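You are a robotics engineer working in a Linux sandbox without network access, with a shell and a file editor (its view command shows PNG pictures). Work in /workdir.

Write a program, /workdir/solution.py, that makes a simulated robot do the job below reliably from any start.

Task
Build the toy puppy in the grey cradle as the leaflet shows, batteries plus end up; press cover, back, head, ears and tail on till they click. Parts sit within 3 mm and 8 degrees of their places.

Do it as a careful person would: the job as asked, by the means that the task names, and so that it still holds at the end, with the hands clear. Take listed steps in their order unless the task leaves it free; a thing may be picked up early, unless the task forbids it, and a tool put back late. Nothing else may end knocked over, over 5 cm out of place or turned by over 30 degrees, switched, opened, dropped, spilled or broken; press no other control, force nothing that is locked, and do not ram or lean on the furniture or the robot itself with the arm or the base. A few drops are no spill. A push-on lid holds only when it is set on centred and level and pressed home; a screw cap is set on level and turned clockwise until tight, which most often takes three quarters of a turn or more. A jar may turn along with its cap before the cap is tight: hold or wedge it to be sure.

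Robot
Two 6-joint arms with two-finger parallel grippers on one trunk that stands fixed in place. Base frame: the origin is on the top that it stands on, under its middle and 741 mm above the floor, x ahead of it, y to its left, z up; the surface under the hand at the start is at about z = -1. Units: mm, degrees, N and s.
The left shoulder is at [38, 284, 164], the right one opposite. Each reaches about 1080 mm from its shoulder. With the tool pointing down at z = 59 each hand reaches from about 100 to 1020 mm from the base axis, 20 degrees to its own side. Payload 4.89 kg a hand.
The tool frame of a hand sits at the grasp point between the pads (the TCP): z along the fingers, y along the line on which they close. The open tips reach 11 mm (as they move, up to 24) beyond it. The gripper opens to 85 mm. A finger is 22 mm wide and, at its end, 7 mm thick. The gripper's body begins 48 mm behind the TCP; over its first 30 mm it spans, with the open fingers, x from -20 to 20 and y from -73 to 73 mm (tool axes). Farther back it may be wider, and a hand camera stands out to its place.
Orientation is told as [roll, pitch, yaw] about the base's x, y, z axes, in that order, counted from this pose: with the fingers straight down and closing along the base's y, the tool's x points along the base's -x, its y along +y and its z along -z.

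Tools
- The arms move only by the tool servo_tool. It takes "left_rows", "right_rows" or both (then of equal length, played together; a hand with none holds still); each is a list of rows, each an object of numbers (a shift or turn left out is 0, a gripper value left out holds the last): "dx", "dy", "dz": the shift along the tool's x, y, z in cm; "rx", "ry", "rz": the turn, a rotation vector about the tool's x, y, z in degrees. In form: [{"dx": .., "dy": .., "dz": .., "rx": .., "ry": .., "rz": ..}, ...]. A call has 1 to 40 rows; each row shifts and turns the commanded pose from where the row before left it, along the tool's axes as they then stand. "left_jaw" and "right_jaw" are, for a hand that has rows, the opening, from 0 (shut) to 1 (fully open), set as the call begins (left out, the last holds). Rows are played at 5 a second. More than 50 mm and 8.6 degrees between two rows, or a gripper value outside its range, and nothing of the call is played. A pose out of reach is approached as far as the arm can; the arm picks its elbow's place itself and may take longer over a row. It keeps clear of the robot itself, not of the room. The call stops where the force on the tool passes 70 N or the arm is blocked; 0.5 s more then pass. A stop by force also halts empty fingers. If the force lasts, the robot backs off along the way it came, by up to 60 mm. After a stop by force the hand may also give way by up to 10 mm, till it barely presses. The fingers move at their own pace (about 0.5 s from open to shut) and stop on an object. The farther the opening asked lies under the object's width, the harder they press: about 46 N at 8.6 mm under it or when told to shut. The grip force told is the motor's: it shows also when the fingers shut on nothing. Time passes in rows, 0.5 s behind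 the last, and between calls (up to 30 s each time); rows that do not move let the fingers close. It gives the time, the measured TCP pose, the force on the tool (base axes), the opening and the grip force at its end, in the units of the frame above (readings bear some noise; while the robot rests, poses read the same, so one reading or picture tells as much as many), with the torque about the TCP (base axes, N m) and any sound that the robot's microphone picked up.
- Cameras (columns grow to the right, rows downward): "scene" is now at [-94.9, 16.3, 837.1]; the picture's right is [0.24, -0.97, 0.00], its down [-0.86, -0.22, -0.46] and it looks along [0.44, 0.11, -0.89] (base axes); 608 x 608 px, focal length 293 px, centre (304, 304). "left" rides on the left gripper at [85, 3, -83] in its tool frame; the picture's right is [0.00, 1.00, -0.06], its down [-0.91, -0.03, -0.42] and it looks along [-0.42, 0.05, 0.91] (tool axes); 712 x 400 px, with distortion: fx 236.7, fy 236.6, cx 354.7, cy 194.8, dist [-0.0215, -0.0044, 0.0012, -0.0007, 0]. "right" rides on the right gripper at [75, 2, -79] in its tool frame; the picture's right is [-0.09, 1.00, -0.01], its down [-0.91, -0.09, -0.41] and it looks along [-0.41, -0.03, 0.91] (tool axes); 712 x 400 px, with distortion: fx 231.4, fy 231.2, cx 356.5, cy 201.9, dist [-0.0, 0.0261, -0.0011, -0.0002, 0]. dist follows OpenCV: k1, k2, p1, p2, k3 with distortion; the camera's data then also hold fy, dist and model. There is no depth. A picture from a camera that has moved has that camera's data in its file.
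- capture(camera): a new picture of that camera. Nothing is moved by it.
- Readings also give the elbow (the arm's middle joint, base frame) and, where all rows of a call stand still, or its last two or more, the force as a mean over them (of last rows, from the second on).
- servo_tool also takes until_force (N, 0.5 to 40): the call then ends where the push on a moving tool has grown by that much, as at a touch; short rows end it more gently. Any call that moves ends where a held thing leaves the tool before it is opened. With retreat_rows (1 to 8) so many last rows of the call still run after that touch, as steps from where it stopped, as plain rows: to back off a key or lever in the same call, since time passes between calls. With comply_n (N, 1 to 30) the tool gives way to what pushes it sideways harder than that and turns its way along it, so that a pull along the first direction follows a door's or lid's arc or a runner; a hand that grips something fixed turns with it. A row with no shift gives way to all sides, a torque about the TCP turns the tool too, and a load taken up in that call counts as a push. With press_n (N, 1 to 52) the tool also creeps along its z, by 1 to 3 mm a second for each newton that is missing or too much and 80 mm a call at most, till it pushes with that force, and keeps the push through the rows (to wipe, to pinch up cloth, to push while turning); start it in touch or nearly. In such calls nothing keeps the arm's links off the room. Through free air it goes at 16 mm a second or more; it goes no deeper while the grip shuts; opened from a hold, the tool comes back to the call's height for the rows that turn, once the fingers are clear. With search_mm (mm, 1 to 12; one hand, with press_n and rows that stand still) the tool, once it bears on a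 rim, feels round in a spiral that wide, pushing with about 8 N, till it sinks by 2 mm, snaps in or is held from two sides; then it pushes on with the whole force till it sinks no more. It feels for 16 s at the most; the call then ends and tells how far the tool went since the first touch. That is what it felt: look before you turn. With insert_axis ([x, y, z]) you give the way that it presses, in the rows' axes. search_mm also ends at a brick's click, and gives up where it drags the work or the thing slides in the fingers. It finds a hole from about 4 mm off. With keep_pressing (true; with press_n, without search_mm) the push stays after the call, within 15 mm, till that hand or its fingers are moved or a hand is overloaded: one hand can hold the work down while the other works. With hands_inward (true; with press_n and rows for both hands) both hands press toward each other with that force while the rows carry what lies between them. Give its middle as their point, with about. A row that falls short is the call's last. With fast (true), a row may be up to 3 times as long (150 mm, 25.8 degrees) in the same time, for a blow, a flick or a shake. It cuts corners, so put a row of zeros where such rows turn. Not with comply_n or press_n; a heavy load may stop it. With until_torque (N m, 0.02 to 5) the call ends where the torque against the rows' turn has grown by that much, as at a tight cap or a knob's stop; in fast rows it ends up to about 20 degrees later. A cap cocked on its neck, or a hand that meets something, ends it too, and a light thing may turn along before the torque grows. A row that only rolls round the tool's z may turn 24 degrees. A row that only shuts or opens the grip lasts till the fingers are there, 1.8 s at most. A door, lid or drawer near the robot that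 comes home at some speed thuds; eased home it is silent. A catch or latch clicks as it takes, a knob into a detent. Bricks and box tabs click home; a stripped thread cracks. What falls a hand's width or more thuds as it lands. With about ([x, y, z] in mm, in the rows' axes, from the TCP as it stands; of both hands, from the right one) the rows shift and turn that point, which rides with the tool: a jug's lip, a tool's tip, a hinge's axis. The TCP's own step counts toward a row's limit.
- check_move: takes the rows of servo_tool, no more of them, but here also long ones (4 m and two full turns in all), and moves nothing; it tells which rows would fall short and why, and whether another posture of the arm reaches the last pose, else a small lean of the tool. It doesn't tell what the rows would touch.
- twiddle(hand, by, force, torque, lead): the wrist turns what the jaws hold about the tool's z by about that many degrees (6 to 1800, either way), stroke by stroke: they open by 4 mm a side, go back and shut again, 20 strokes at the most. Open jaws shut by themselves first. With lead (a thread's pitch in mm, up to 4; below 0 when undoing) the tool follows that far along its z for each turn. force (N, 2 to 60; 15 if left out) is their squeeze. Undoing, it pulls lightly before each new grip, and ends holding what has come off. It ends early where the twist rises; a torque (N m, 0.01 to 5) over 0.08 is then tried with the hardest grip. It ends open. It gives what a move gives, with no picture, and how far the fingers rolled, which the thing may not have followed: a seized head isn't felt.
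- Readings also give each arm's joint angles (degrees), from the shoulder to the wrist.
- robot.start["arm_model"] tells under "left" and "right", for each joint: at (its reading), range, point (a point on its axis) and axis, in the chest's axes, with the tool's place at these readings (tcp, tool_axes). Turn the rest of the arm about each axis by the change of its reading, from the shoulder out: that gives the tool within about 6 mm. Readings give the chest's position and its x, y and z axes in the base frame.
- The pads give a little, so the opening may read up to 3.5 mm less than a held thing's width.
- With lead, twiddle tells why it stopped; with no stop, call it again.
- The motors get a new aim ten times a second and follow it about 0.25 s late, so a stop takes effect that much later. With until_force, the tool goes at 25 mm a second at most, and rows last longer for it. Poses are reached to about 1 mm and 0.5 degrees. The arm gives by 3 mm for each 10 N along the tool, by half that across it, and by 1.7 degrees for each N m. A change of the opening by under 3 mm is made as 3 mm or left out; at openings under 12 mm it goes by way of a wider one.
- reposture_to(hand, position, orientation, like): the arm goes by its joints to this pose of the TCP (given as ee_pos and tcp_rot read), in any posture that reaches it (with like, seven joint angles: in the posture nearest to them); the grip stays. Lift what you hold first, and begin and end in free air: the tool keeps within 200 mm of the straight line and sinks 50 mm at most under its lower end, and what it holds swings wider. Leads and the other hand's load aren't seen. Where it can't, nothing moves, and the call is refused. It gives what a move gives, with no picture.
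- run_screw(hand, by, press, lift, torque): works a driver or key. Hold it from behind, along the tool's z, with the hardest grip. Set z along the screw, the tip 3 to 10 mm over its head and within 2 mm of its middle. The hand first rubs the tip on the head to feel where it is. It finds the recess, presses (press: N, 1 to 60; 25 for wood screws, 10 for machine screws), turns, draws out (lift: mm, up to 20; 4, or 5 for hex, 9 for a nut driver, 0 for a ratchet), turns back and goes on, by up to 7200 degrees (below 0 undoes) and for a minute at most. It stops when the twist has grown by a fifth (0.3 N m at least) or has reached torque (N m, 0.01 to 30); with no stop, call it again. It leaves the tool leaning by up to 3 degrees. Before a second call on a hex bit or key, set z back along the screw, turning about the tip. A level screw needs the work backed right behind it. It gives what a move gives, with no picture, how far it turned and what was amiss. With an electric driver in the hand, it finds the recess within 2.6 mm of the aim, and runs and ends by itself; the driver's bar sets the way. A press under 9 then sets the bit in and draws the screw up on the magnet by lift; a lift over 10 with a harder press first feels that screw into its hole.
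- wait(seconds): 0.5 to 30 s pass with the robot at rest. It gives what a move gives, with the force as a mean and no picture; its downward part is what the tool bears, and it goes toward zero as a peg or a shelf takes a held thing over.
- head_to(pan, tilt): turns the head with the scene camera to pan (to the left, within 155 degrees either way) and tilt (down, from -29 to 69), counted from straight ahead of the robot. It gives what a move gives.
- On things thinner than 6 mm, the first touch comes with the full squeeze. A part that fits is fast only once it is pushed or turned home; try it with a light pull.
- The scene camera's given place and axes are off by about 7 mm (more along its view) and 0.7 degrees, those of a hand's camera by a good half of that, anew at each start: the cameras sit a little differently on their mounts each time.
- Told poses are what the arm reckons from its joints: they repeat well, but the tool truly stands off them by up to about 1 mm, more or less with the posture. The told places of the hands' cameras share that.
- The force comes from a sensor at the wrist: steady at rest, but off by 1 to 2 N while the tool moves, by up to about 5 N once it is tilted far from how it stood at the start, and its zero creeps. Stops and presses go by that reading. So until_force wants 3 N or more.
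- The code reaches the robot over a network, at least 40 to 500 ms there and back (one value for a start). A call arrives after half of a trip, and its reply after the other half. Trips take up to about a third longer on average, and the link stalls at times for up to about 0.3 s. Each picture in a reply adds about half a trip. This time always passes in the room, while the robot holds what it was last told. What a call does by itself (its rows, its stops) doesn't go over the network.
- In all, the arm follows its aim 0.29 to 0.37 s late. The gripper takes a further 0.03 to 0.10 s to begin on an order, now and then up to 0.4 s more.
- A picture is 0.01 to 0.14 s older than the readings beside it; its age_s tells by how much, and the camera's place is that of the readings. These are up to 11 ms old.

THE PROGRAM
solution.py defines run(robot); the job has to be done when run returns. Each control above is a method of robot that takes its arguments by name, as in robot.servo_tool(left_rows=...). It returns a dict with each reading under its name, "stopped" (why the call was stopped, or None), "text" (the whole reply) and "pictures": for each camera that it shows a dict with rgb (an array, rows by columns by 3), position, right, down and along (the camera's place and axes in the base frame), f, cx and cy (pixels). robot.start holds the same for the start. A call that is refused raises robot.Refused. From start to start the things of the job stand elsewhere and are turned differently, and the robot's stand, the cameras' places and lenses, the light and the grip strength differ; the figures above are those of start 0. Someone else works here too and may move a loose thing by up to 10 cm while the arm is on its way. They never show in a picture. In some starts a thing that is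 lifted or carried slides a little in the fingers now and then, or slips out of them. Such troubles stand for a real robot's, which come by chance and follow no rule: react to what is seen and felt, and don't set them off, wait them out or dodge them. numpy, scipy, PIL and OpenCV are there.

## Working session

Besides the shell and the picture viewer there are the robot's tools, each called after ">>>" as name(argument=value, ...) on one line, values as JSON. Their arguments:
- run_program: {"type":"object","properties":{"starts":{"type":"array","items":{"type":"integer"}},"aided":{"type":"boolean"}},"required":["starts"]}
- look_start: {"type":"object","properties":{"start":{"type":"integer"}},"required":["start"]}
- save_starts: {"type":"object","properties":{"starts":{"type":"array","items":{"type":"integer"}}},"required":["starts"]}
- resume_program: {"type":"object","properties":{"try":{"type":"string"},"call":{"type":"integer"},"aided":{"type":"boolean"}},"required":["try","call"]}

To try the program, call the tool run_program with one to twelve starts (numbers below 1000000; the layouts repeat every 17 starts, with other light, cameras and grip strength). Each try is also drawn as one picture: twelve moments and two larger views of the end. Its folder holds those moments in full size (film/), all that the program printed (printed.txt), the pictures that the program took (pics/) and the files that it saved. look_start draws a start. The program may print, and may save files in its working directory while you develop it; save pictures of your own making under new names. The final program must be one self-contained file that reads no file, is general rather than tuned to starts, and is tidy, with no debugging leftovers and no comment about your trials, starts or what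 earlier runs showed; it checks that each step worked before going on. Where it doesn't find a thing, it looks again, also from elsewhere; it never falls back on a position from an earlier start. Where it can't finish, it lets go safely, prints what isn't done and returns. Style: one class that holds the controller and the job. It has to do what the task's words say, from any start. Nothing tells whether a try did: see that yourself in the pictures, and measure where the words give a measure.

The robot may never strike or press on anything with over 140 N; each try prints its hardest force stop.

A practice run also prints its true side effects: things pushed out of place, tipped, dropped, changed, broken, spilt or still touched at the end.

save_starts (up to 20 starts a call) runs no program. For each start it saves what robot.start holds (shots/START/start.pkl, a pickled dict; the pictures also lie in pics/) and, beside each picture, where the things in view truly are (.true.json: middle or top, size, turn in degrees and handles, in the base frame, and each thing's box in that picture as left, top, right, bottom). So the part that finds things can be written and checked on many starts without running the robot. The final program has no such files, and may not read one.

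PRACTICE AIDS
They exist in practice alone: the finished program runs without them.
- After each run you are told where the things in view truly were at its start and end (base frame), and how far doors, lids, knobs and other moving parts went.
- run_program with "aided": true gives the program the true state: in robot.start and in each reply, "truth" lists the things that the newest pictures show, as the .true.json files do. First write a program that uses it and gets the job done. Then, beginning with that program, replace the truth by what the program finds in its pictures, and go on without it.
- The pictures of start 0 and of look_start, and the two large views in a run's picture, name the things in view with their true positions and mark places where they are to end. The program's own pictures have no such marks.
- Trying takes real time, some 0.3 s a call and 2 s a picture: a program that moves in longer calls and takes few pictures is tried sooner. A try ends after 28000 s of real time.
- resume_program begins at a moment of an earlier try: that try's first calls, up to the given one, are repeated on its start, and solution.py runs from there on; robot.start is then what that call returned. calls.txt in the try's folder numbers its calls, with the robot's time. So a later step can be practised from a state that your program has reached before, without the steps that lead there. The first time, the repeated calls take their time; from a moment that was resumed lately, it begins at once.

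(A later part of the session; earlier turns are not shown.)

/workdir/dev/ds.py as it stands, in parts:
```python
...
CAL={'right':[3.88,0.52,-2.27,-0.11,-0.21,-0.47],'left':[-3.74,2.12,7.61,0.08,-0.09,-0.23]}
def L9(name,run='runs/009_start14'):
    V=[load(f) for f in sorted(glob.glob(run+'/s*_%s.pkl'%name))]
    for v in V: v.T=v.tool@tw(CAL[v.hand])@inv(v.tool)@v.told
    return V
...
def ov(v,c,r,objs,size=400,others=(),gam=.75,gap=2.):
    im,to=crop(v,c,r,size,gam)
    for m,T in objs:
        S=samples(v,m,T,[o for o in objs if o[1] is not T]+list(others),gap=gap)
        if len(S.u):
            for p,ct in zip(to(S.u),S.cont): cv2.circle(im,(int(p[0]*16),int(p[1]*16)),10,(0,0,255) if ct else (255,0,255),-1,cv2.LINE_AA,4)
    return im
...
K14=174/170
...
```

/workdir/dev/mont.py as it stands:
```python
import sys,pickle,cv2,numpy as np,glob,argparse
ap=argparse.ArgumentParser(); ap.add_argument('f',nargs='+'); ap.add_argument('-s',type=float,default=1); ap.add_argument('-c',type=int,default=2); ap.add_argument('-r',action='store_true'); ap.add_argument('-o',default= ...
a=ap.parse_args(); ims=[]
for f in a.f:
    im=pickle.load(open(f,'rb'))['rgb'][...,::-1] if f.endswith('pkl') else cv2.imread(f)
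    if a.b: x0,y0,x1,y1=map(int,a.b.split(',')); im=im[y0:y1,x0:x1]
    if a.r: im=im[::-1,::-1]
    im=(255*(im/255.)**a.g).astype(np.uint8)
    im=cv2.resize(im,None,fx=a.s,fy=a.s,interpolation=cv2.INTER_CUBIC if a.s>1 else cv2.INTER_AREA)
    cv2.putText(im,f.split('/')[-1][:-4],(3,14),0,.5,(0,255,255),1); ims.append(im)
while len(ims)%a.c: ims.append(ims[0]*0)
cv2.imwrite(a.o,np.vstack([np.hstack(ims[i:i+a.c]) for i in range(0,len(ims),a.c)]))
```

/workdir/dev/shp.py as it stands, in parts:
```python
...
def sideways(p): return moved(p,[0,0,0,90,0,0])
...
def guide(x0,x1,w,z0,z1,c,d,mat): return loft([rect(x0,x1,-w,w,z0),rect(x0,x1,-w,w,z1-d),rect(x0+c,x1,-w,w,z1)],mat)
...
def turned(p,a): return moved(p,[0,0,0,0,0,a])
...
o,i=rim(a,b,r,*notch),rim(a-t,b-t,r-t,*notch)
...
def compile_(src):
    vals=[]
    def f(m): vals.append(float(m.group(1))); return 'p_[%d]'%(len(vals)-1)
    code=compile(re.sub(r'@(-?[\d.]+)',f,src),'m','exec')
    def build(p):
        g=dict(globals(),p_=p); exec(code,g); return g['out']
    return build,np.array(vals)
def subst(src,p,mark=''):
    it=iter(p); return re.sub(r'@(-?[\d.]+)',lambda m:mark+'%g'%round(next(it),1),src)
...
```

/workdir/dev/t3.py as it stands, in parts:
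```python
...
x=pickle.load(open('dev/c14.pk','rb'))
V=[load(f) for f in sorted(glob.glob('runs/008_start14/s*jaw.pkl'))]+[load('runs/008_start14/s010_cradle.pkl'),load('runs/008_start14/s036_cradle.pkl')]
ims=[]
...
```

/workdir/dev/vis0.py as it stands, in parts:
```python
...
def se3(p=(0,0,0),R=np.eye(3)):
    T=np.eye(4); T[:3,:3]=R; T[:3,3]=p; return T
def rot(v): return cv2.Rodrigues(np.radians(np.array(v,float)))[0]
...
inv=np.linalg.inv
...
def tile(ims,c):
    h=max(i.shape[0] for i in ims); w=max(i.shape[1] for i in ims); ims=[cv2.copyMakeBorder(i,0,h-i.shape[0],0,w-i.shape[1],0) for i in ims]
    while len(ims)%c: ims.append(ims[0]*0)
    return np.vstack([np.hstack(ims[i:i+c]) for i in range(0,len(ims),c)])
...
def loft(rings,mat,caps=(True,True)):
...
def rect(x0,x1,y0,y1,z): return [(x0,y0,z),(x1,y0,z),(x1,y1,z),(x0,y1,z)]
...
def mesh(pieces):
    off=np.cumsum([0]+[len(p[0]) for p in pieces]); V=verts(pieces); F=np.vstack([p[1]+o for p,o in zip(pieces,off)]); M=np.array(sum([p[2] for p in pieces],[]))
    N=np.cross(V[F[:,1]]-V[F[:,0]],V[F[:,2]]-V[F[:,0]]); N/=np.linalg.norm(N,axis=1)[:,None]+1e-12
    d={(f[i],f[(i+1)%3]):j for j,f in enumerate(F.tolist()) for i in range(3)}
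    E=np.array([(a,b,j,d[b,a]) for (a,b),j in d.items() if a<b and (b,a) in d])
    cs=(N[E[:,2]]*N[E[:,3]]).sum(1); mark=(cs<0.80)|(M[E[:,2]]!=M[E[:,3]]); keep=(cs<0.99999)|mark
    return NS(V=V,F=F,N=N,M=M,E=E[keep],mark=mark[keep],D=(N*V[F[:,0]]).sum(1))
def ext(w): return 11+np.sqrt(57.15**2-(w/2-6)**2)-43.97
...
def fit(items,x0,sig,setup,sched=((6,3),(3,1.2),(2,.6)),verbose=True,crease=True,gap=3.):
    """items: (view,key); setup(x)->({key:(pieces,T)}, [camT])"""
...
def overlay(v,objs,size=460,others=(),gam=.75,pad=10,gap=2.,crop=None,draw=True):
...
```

View /workdir/v/a.png

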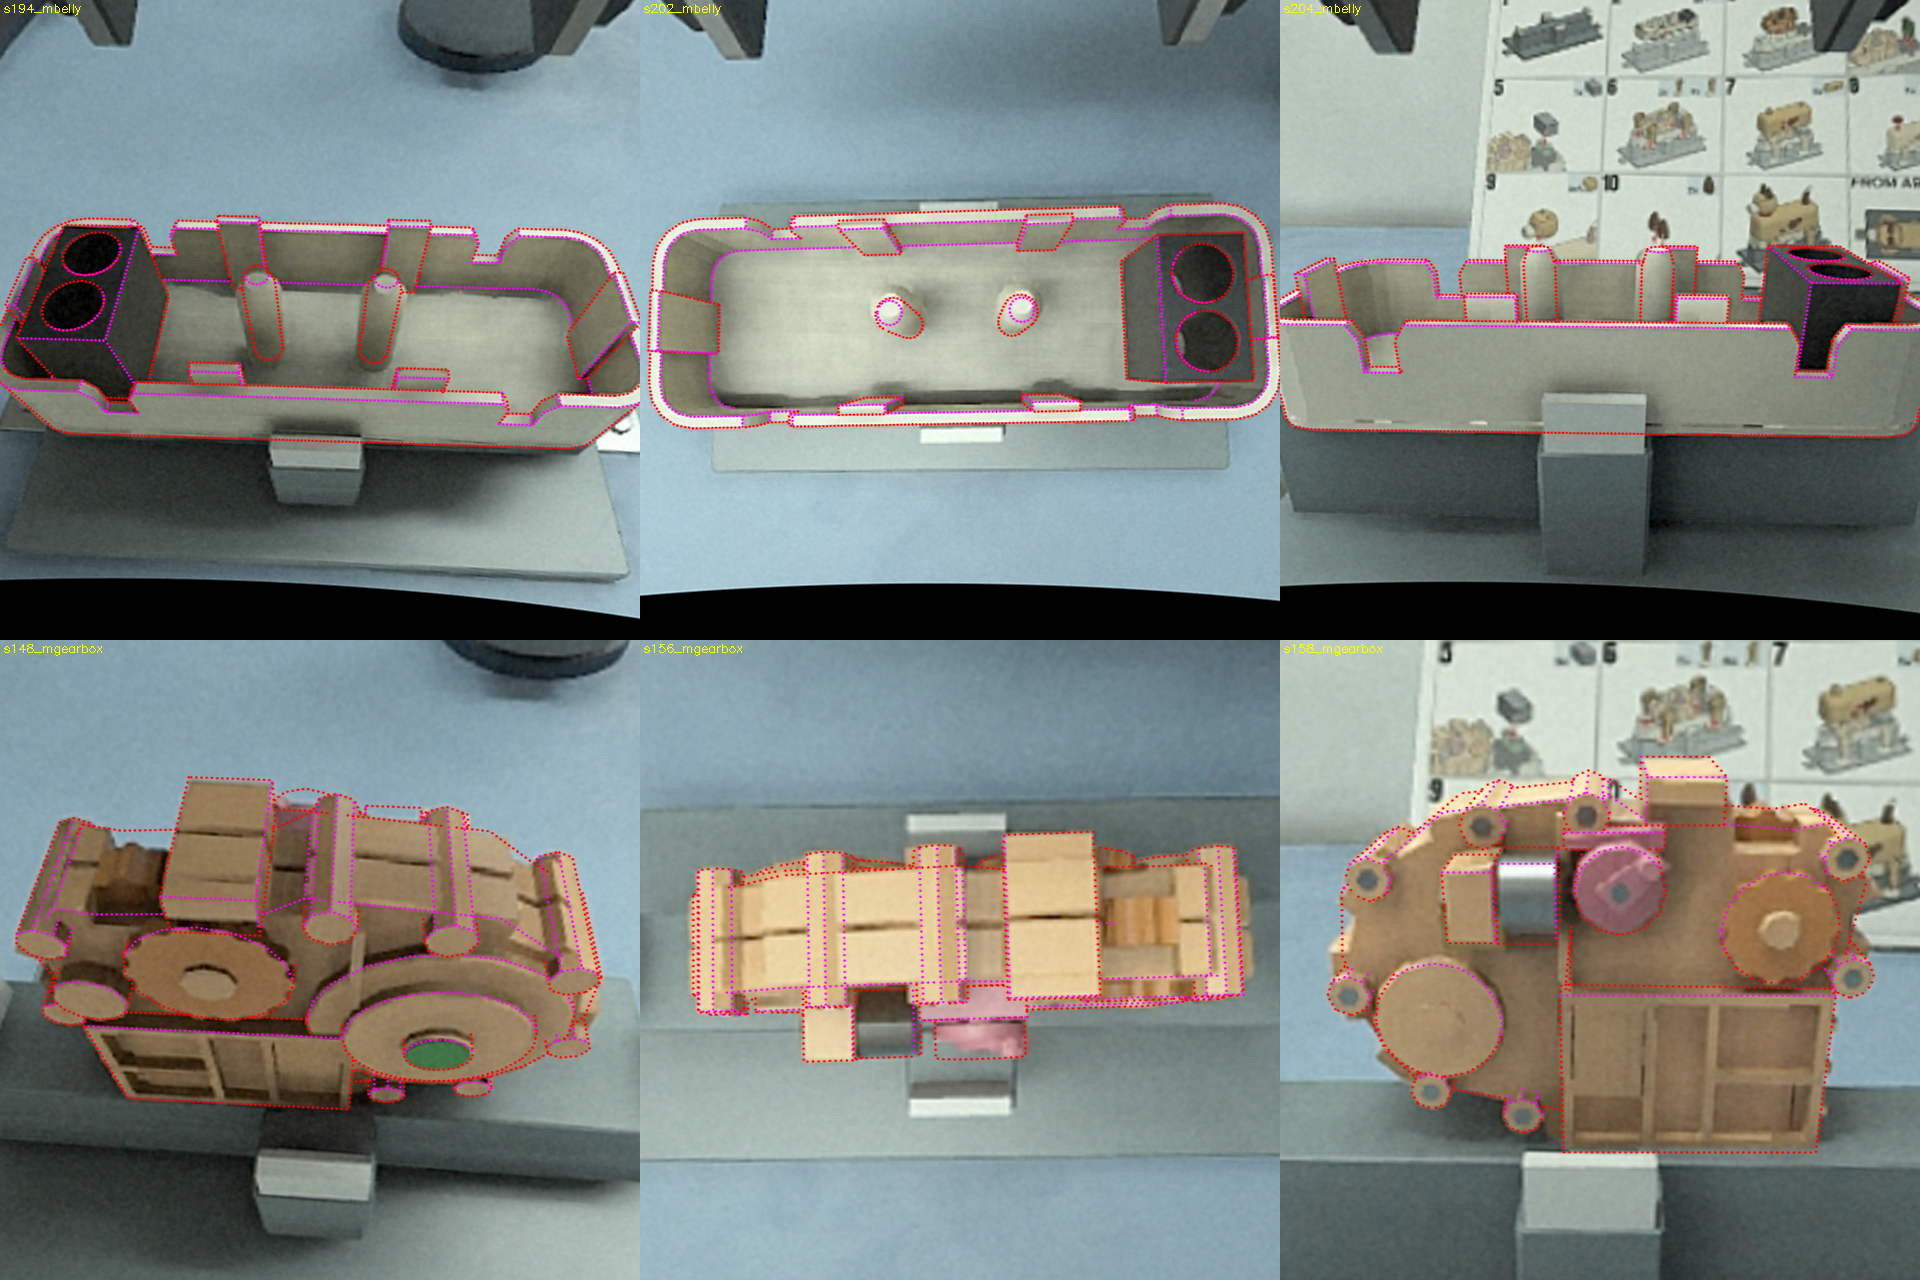

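View /workdir/v/b.png

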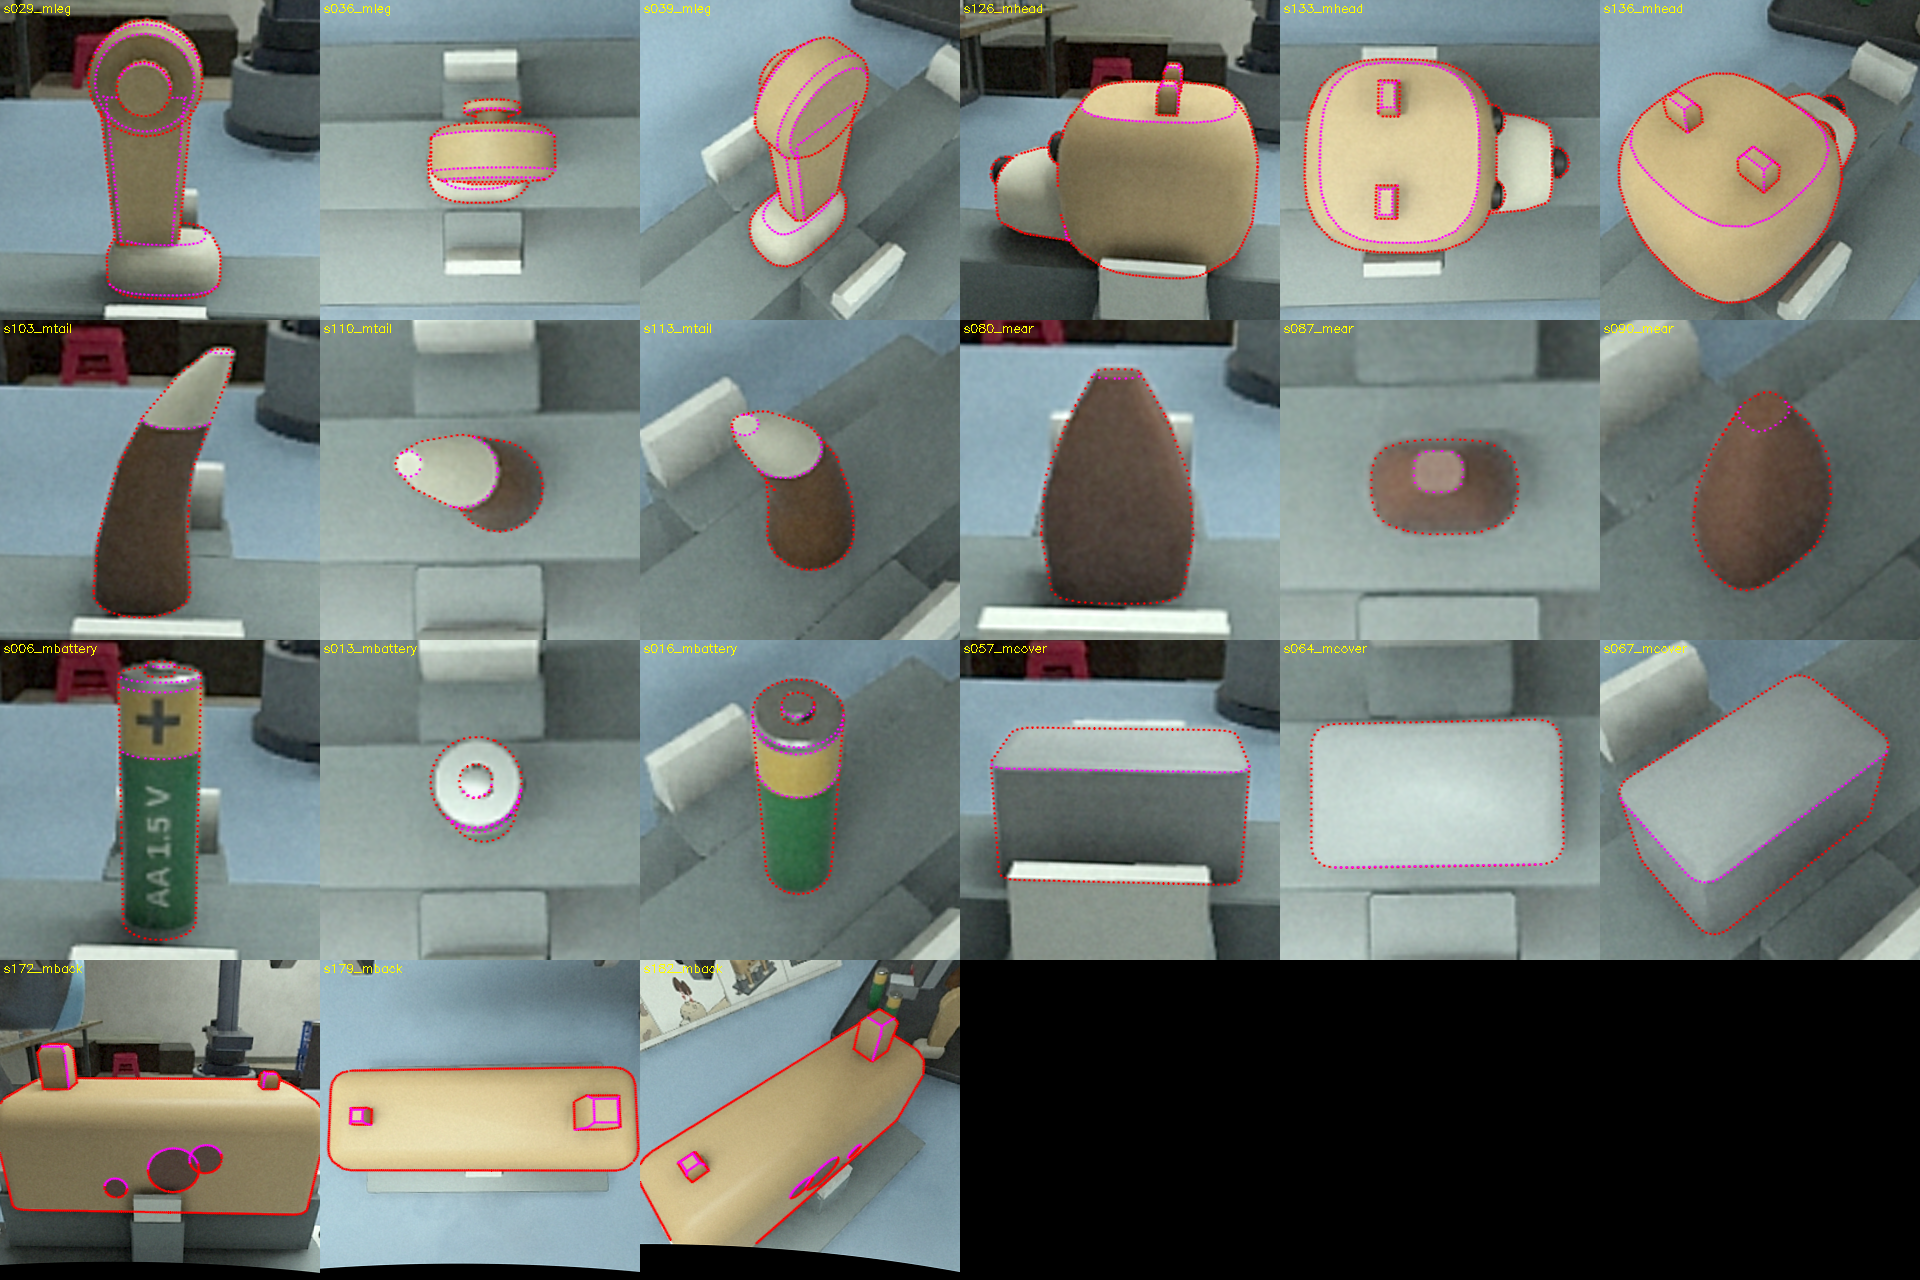

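```bash
cd /workdir && cat > dev/shp2.py <<'E'
from shp import *
S='''
a,b,t=@104,@56,@6; ra,rb,h=@95,@16,@41; sa,sb=@14,@36.5; z=@55; c,d=@4,@5; w=@12
e=guide(@86,@94,w,h,z,@4,@5,'w'); g=guide(@30,@36.4,w,h,z,c,d,'w')
out=[box(-a,a,-b,b,-t,0,'g'),box(-ra,ra,-rb,rb,0,h,'g')]+[turned(p,q) for q in (0,180) for p in (e,turned(g,90),box(-sa,sa,rb,sb,0,h,'g'))]
'''
build,p0=compile_(S); N=len(p0)
V=L9('cradle','runs/008_start14')+L9('mear')[::2]; nv=len(V)
last=[None,None]
def setup(q):
    for i,v in enumerate(V): v.T=se3(q[18+N+3*i:21+N+3*i])@v.tool@tw(q[6:12] if v.hand=='right' else q[12:18])@inv(v.tool)@v.told
    if last[0] is None or (last[0]!=q[18:18+N]).any(): last[:]=q[18:18+N].copy(),build(q[18:18+N])
    return {'o':(last[1],se3(q[:3],rot([q[3],q[4],0])@rot([0,0,q[5]])*K14))}
q=np.r_[309.4,-73.9,-2.6,0,0,94.7,CAL['right'],CAL['left'],p0,np.zeros(3*nv)]; items=[(v,'o',[]) for v in V]
cs=[1,1,.01,.2,.2,.2]
q,sd,SS=fit(items,q,np.r_[3,3,3,.1,.1,3,cs,1,1,1,.2,.2,.2,np.ones(N)*.7,np.ones(3*nv)*.1],setup,((5,2),(4,1.5),(3,1),(2,.6),(2,.6)),gap=4)
print(q[:18],'view sd',q[18+N:].std(),q[18+N:].reshape(-1,3)[-9:]); print(subst(S,q[18:18+N])); open('dev/fit_cradle.txt','w').write(subst(S,q[18:18+N],'@'))
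p,T=setup(q)['o']; m=mesh(p)
cv2.imwrite('v/a.png',tile([ov(V[i],(309,-74,40),r,[(m,T)],620) for i,r in ((1,120),(4,120),(7,120),(-2,50),(-6,50),(-4,60))],3))
E
export OMP_NUM_THREADS=1; cd /workdir && PYTHONPATH=dev python3 dev/shp2.py; ls runs/008_start14/*jaw*; python3 dev/mont.py $(ls runs/008_start14/*jaw.pkl | sed -n '1p;3p;4p;6p') -b 200,0,520,230 -s 3 -g .6 -o v/b.png
```

```text
runs/008_start14/s020_jaw.pkl
runs/008_start14/s021_jaw.pkl
runs/008_start14/s022_jaw.pkl
runs/008_start14/s023_jaw.pkl
runs/008_start14/s024_jaw.pkl
runs/008_start14/s025_jaw.pkl
runs/008_start14/s046_jaw.pkl
runs/008_start14/s047_jaw.pkl
runs/008_start14/s048_jaw.pkl
runs/008_start14/s049_jaw.pkl
runs/008_start14/s050_jaw.pkl
runs/008_start14/s051_jaw.pklTraceback (most recent call last):
  File "/workdir/dev/shp2.py", line 1, in <module>
    from shp import *
  File "/workdir/dev/shp.py", line 2, in <module>
    from ds import *
  File "/workdir/dev/ds.py", line 2, in <module>
    from vis0 import *
  File "/workdir/dev/vis0.py", line 1, in <module>
    import numpy as np, cv2, pickle, glob
ModuleNotFoundError: No module named 'cv2'
```

View /workdir/v/a.png

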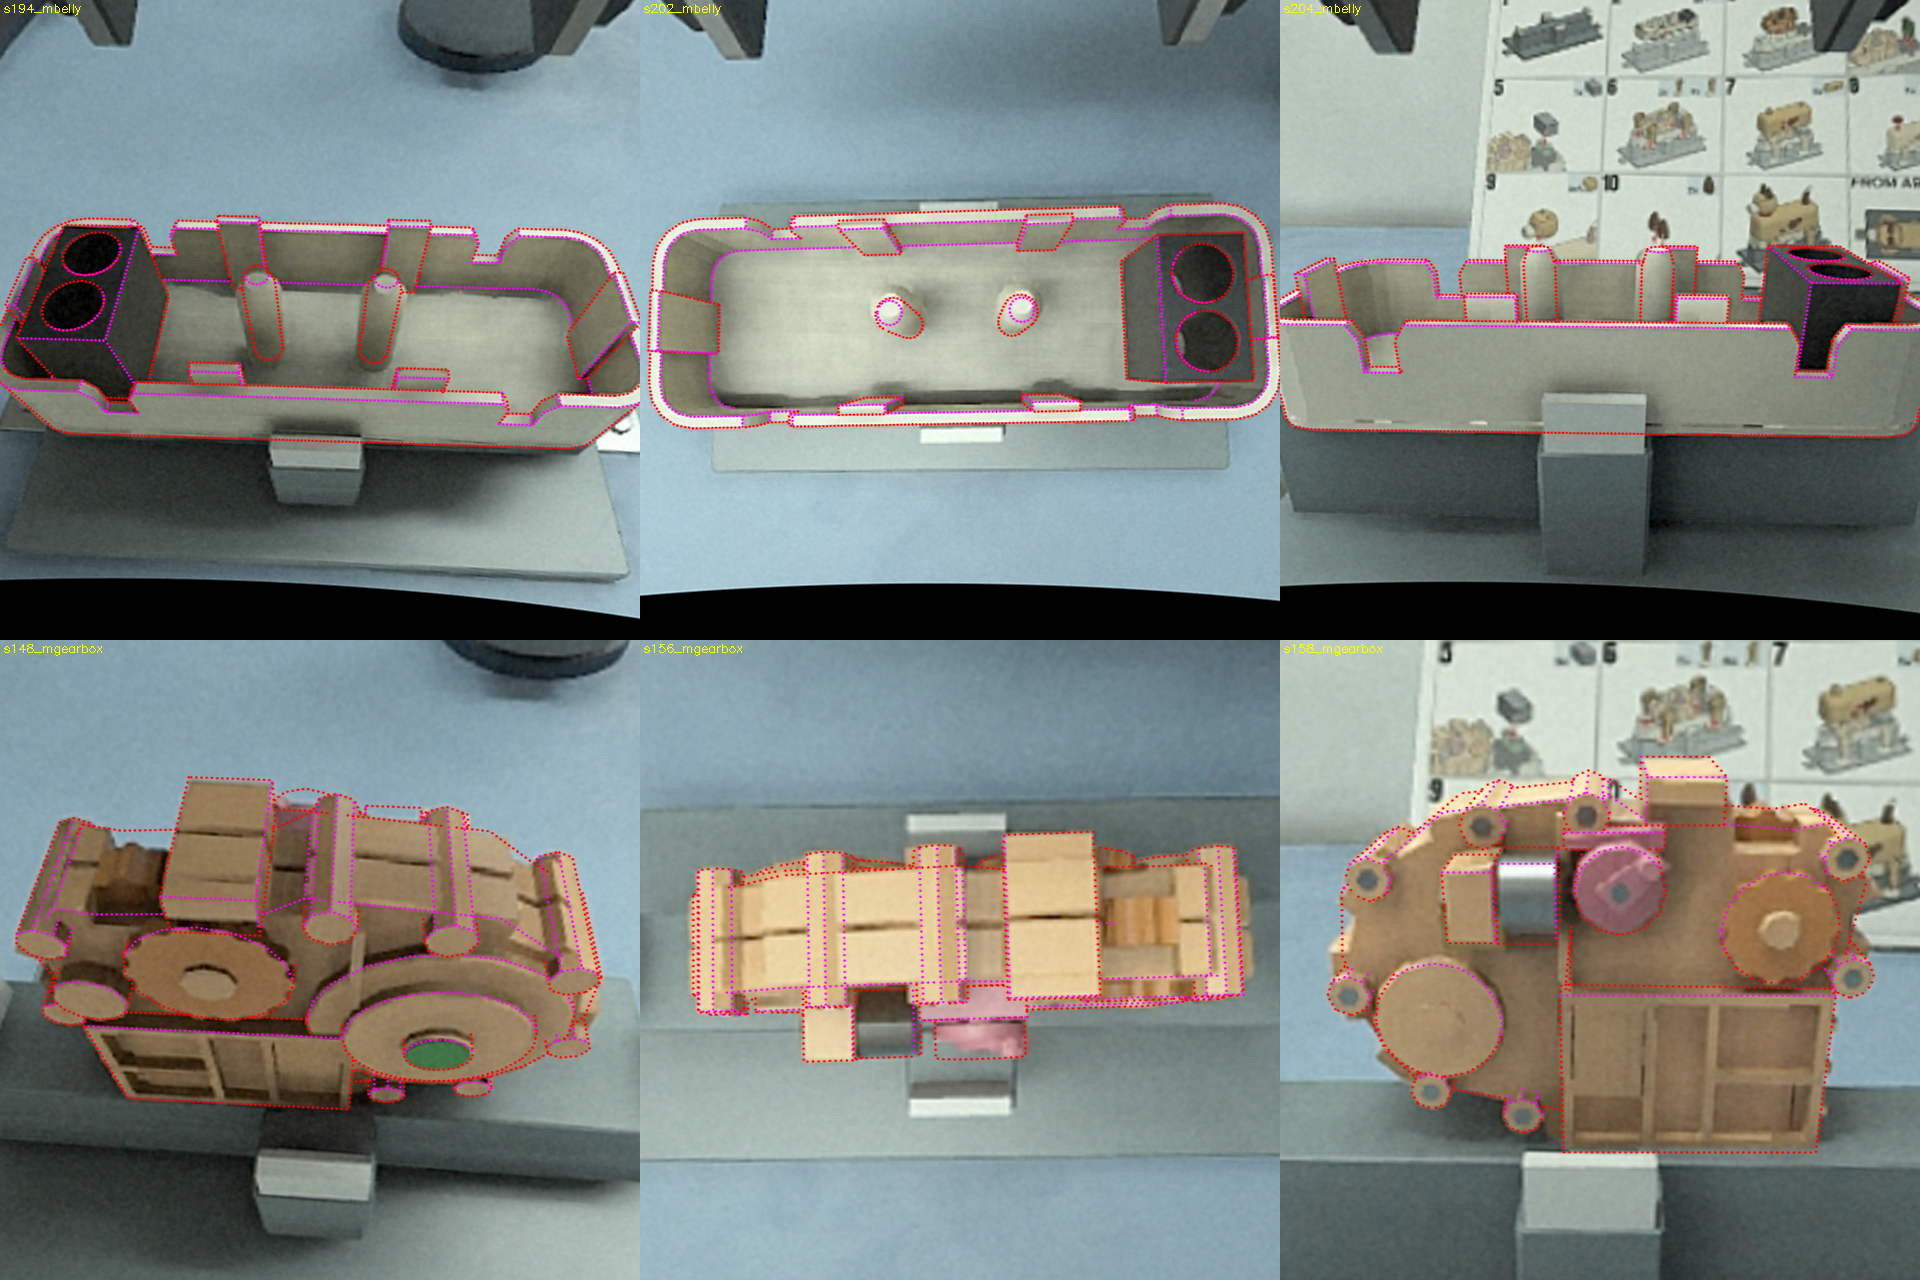

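View /workdir/v/b.png

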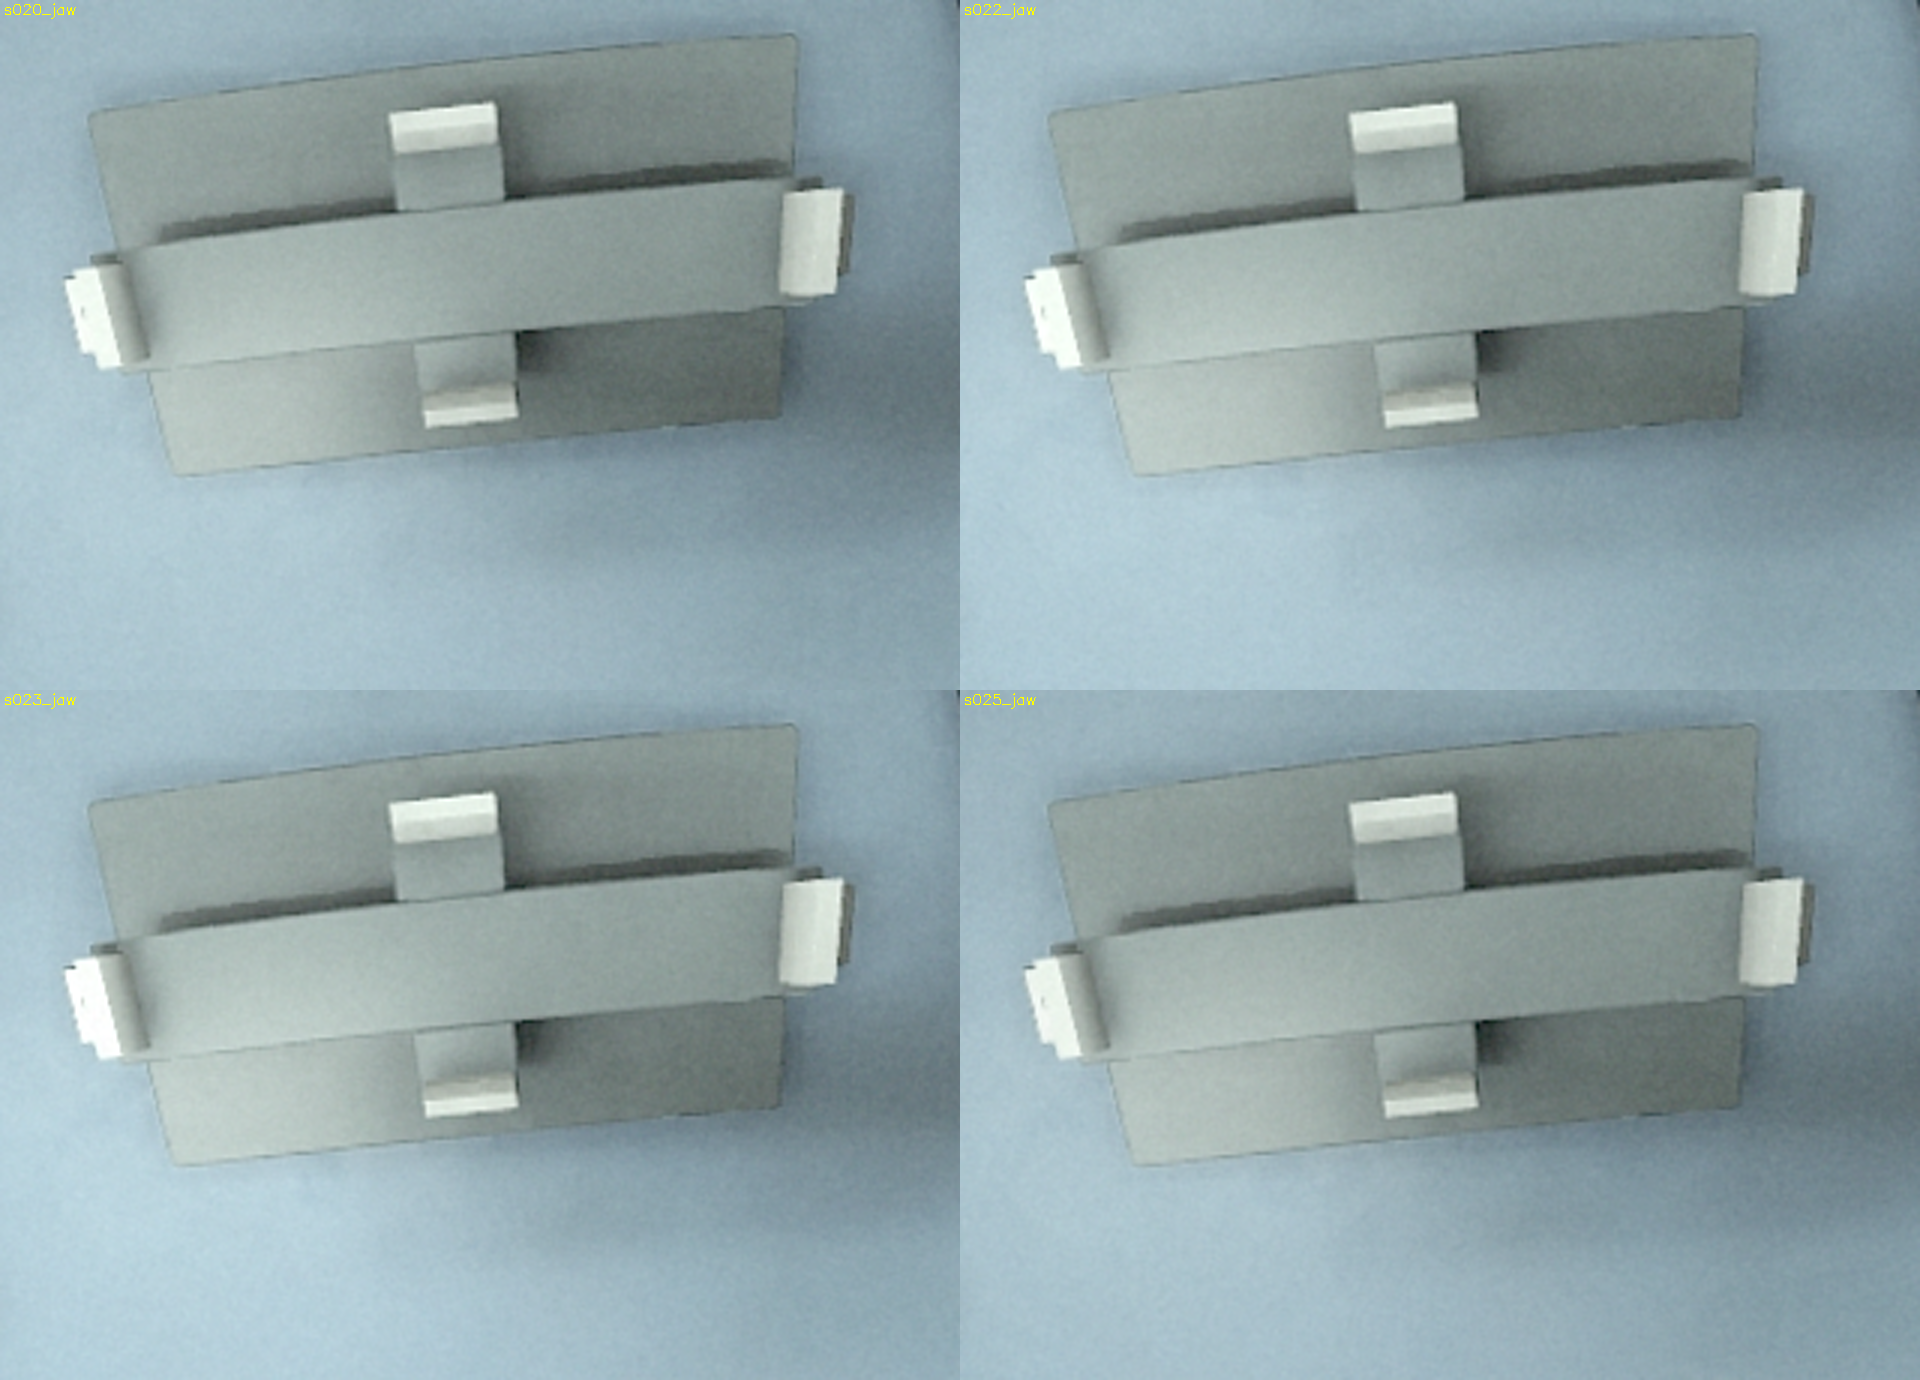

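```bash
export OMP_NUM_THREADS=1; cd /workdir && python3 dev/shp2.py; python3 dev/mont.py $(ls runs/008_start14/*jaw.pkl | sed -n '1p;3p;6p;9p') -b 200,240,520,400 -s 2.5 -g .6 -r -o v/b.png
```

```text
L 5 n 24727 w 0.74 rms 0.48
L 4 n 23871 w 0.73 rms 0.41
L 3 n 23882 w 0.66 rms 0.33
L 2 n 24435 w 0.53 rms 0.26
L 2 n 23913 w 0.54 rms 0.26
[309.45 -73.88  -2.75  -0.07   0.    94.72   4.09   0.51  -2.27  -0.12  -0.28  -0.49  -3.7    2.12   7.7    0.07  -0.11  -0.25] view sd 0.0673584693229499 [[-0.04 -0.07 -0.04]
 [-0.01  0.01  0.05]
 [-0.13 -0.02 -0.02]
 [-0.09 -0.01  0.11]
 [ 0.   -0.14  0.02]
 [-0.11 -0.11 -0.  ]
 [-0.02 -0.09 -0.07]
 [-0.06  0.01 -0.1 ]
 [ 0.01  0.   -0.14]]

a,b,t=104.1,56.1,5.9; ra,rb,h=95.4,15.5,40.8; sa,sb=13.7,36.4; z=54.9; c,d=2.9,4; w=12
e=guide(85.4,94.5,w,h,z,3,4,'w'); g=guide(29.4,36.5,w,h,z,c,d,'w')
out=[box(-a,a,-b,b,-t,0,'g'),box(-ra,ra,-rb,rb,0,h,'g')]+[turned(p,q) for q in (0,180) for p in (e,turned(g,90),box(-sa,sa,rb,sb,0,h,'g'))]
```

View /workdir/v/b.png

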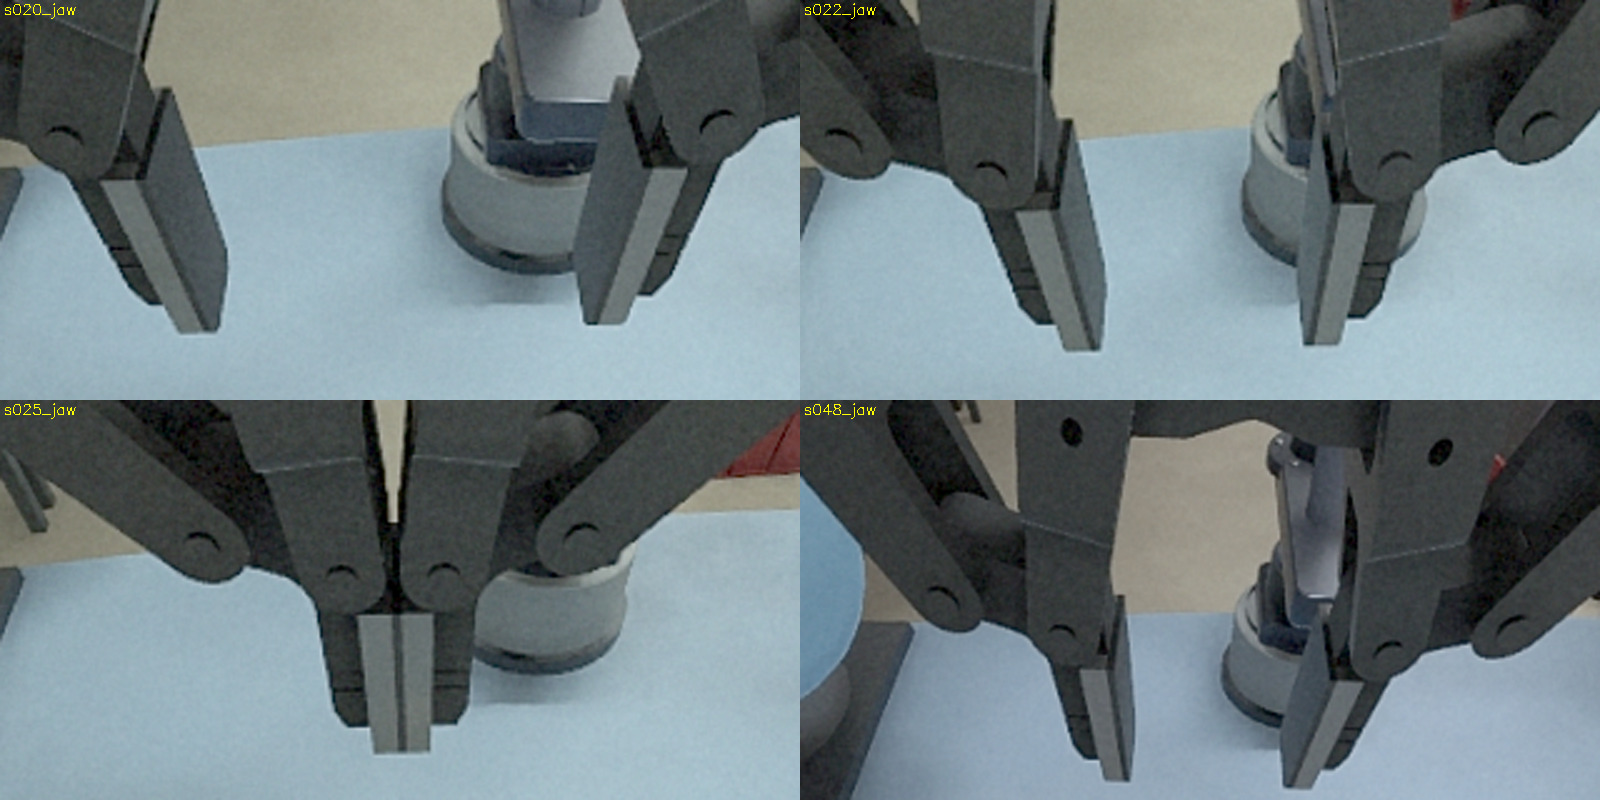

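```bash
cd /workdir && sed -i "s/^CAL=.*/CAL={'right':[4.09,0.51,-2.27,-0.12,-0.28,-0.49],'left':[-3.7,2.12,7.7,0.07,-0.11,-0.25]}/" dev/ds.py && cat > dev/shp3.py <<'E'
from shp import *
S='''
a,r,z0,z1=@11,@3,@-37,@0; y0,y1,y2=@0,@1.25,@7
prof=[(-a,z0),(a,z0),(a,z1-r),(a-.3*r,z1-.3*r),(a-r,z1),(r-a,z1),(.3*r-a,z1-.3*r),(-a,z1-r)]
b=@6.5
out=[sideways(loft([[(x,z,-y) for x,z in prof] for y in (y2,y1,y0)],['l','k'])),loft([rect(-b,b,y2,y,z) for y,z in ((@16.5,-34),(@15.5,@-7),(@14,@-3))],'k',(False,True))]
'''
build,p0=compile_(S); N=len(p0)
V=L9('jaw','runs/008_start14')+L9('cradle','runs/008_start14')[::4]
for v in V: v.T=inv(v.tool)@v.T; del v.tool
def setup(q):
    p=build(q); o={}
    for i,v in enumerate(V):
        for s in (0,1): o[i,s]=(p,se3((0,0,0),rot([0,0,180*s]))@se3((0,v.jaw/2,ext(v.jaw))))
    return o
items=[(v,(i,s),[]) for i,v in enumerate(V) for s in (0,1)]
q,sd,SS=fit(items,p0,np.ones(N),setup,((5,2),(4,1.5),(3,1),(2,.6),(2,.6)),gap=2)
print(subst(S,q)); O=setup(q); m=mesh(build(q))
for i,v in enumerate(V):
    print(v.name,v.hand,v.jaw,[fit([(v,0,[])],np.zeros(3),[0,1,1],lambda y:{0:(m,O[i,s][1]@se3(y))},((3,1),(2,.5)),verbose=False)[0][1:] for s in (0,1)])
cv2.imwrite('v/a.png',tile([overlay(V[i],[(m,O[i,s][1]) for s in (0,1)],600,gam=.6)[130:470] for i in (1,3,5,9)],2))
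E
export OMP_NUM_THREADS=1; python3 dev/shp3.py
```

```text
L 5 n 10760 w 0.65 rms 0.68
L 4 n 10554 w 0.61 rms 0.57
L 3 n 10526 w 0.52 rms 0.45
L 2 n 10510 w 0.39 rms 0.34
L 2 n 10523 w 0.39 rms 0.34

a,r,z0,z1=11.1,4.8,-37.2,0.2; y0,y1,y2=0.2,1.6,6.7
prof=[(-a,z0),(a,z0),(a,z1-r),(a-.3*r,z1-.3*r),(a-r,z1),(r-a,z1),(.3*r-a,z1-.3*r),(-a,z1-r)]
b=6.1
out=[sideways(loft([[(x,z,-y) for x,z in prof] for y in (y2,y1,y0)],['l','k'])),loft([rect(-b,b,y2,y,z) for y,z in ((14.1,-34),(14,-9.5),(11.8,-5.1))],'k',(False,True))]

s020_jaw right 70.0 [array([ 0.15, -0.18]), array([0.05, 0.08])]
s021_jaw right 55.2 [array([ 0.01, -0.07]), array([-0.11,  0.07])]
s022_jaw right 40.0 [array([ 0.09, -0.05]), array([-0.03,  0.04])]
s023_jaw right 25.2 [array([-0.02, -0.01]), array([-0.14,  0.1 ])]
s024_jaw right 12.0 [array([ 0.04, -0.01]), array([-0.07,  0.14])]
s025_jaw right 0.0 [array([-0.89,  0.05]), array([0.59, 0.04])]
s046_jaw left 70.4 [array([ 0.15, -0.77]), array([-0.35, -0.6 ])]
s047_jaw left 55.2 [array([ 0.22, -0.78]), array([-0.27, -0.66])]
s048_jaw left 40.4 [array([ 0.13, -0.63]), array([-0.37, -0.65])]
s049_jaw left 25.2 [array([ 0.2 , -0.69]), array([-0.28, -0.66])]
s050_jaw left 12.4 [array([ 0.12, -0.69]), array([-0.38, -0.65])]
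s051_jaw left 0.0 [array([-0.53, -0.78]), array([ 0.22, -0.68])]
s000_cradle right 85.2 [array([ 0.15, -0.  ]), array([-0.19,  0.08])]
s004_cradle right 85.2 [array([-0.23, -0.25]), array([-0.07, -0.33])]
s008_cradle right 85.2 [array([-0.03,  0.52]), array([0.2 , 0.39])]
s012_cradle right 85.2 [array([-0.02,  0.47]), array([0.23, 0.74])]
s016_cradle right 85.2 [array([0.23, 0.28]), array([-0.08,  0.3 ])]
s026_cradle left 85.2 [array([ 0.83, -0.06]), array([-0.47,  0.  ])]
s030_cradle left 85.2 [array([ 0.26, -0.87]), array([-0.48, -0.84])]
s034_cradle left 85.2 [array([-0.3 , -0.95]), array([-0.13, -1.06])]
s038_cradle left 85.2 [array([0.4 , 0.69]), array([-0.44, -1.01])]
s042_cradle left 85.2 [array([ 0.06, -1.13]), array([-0.42, -1.09])]
```

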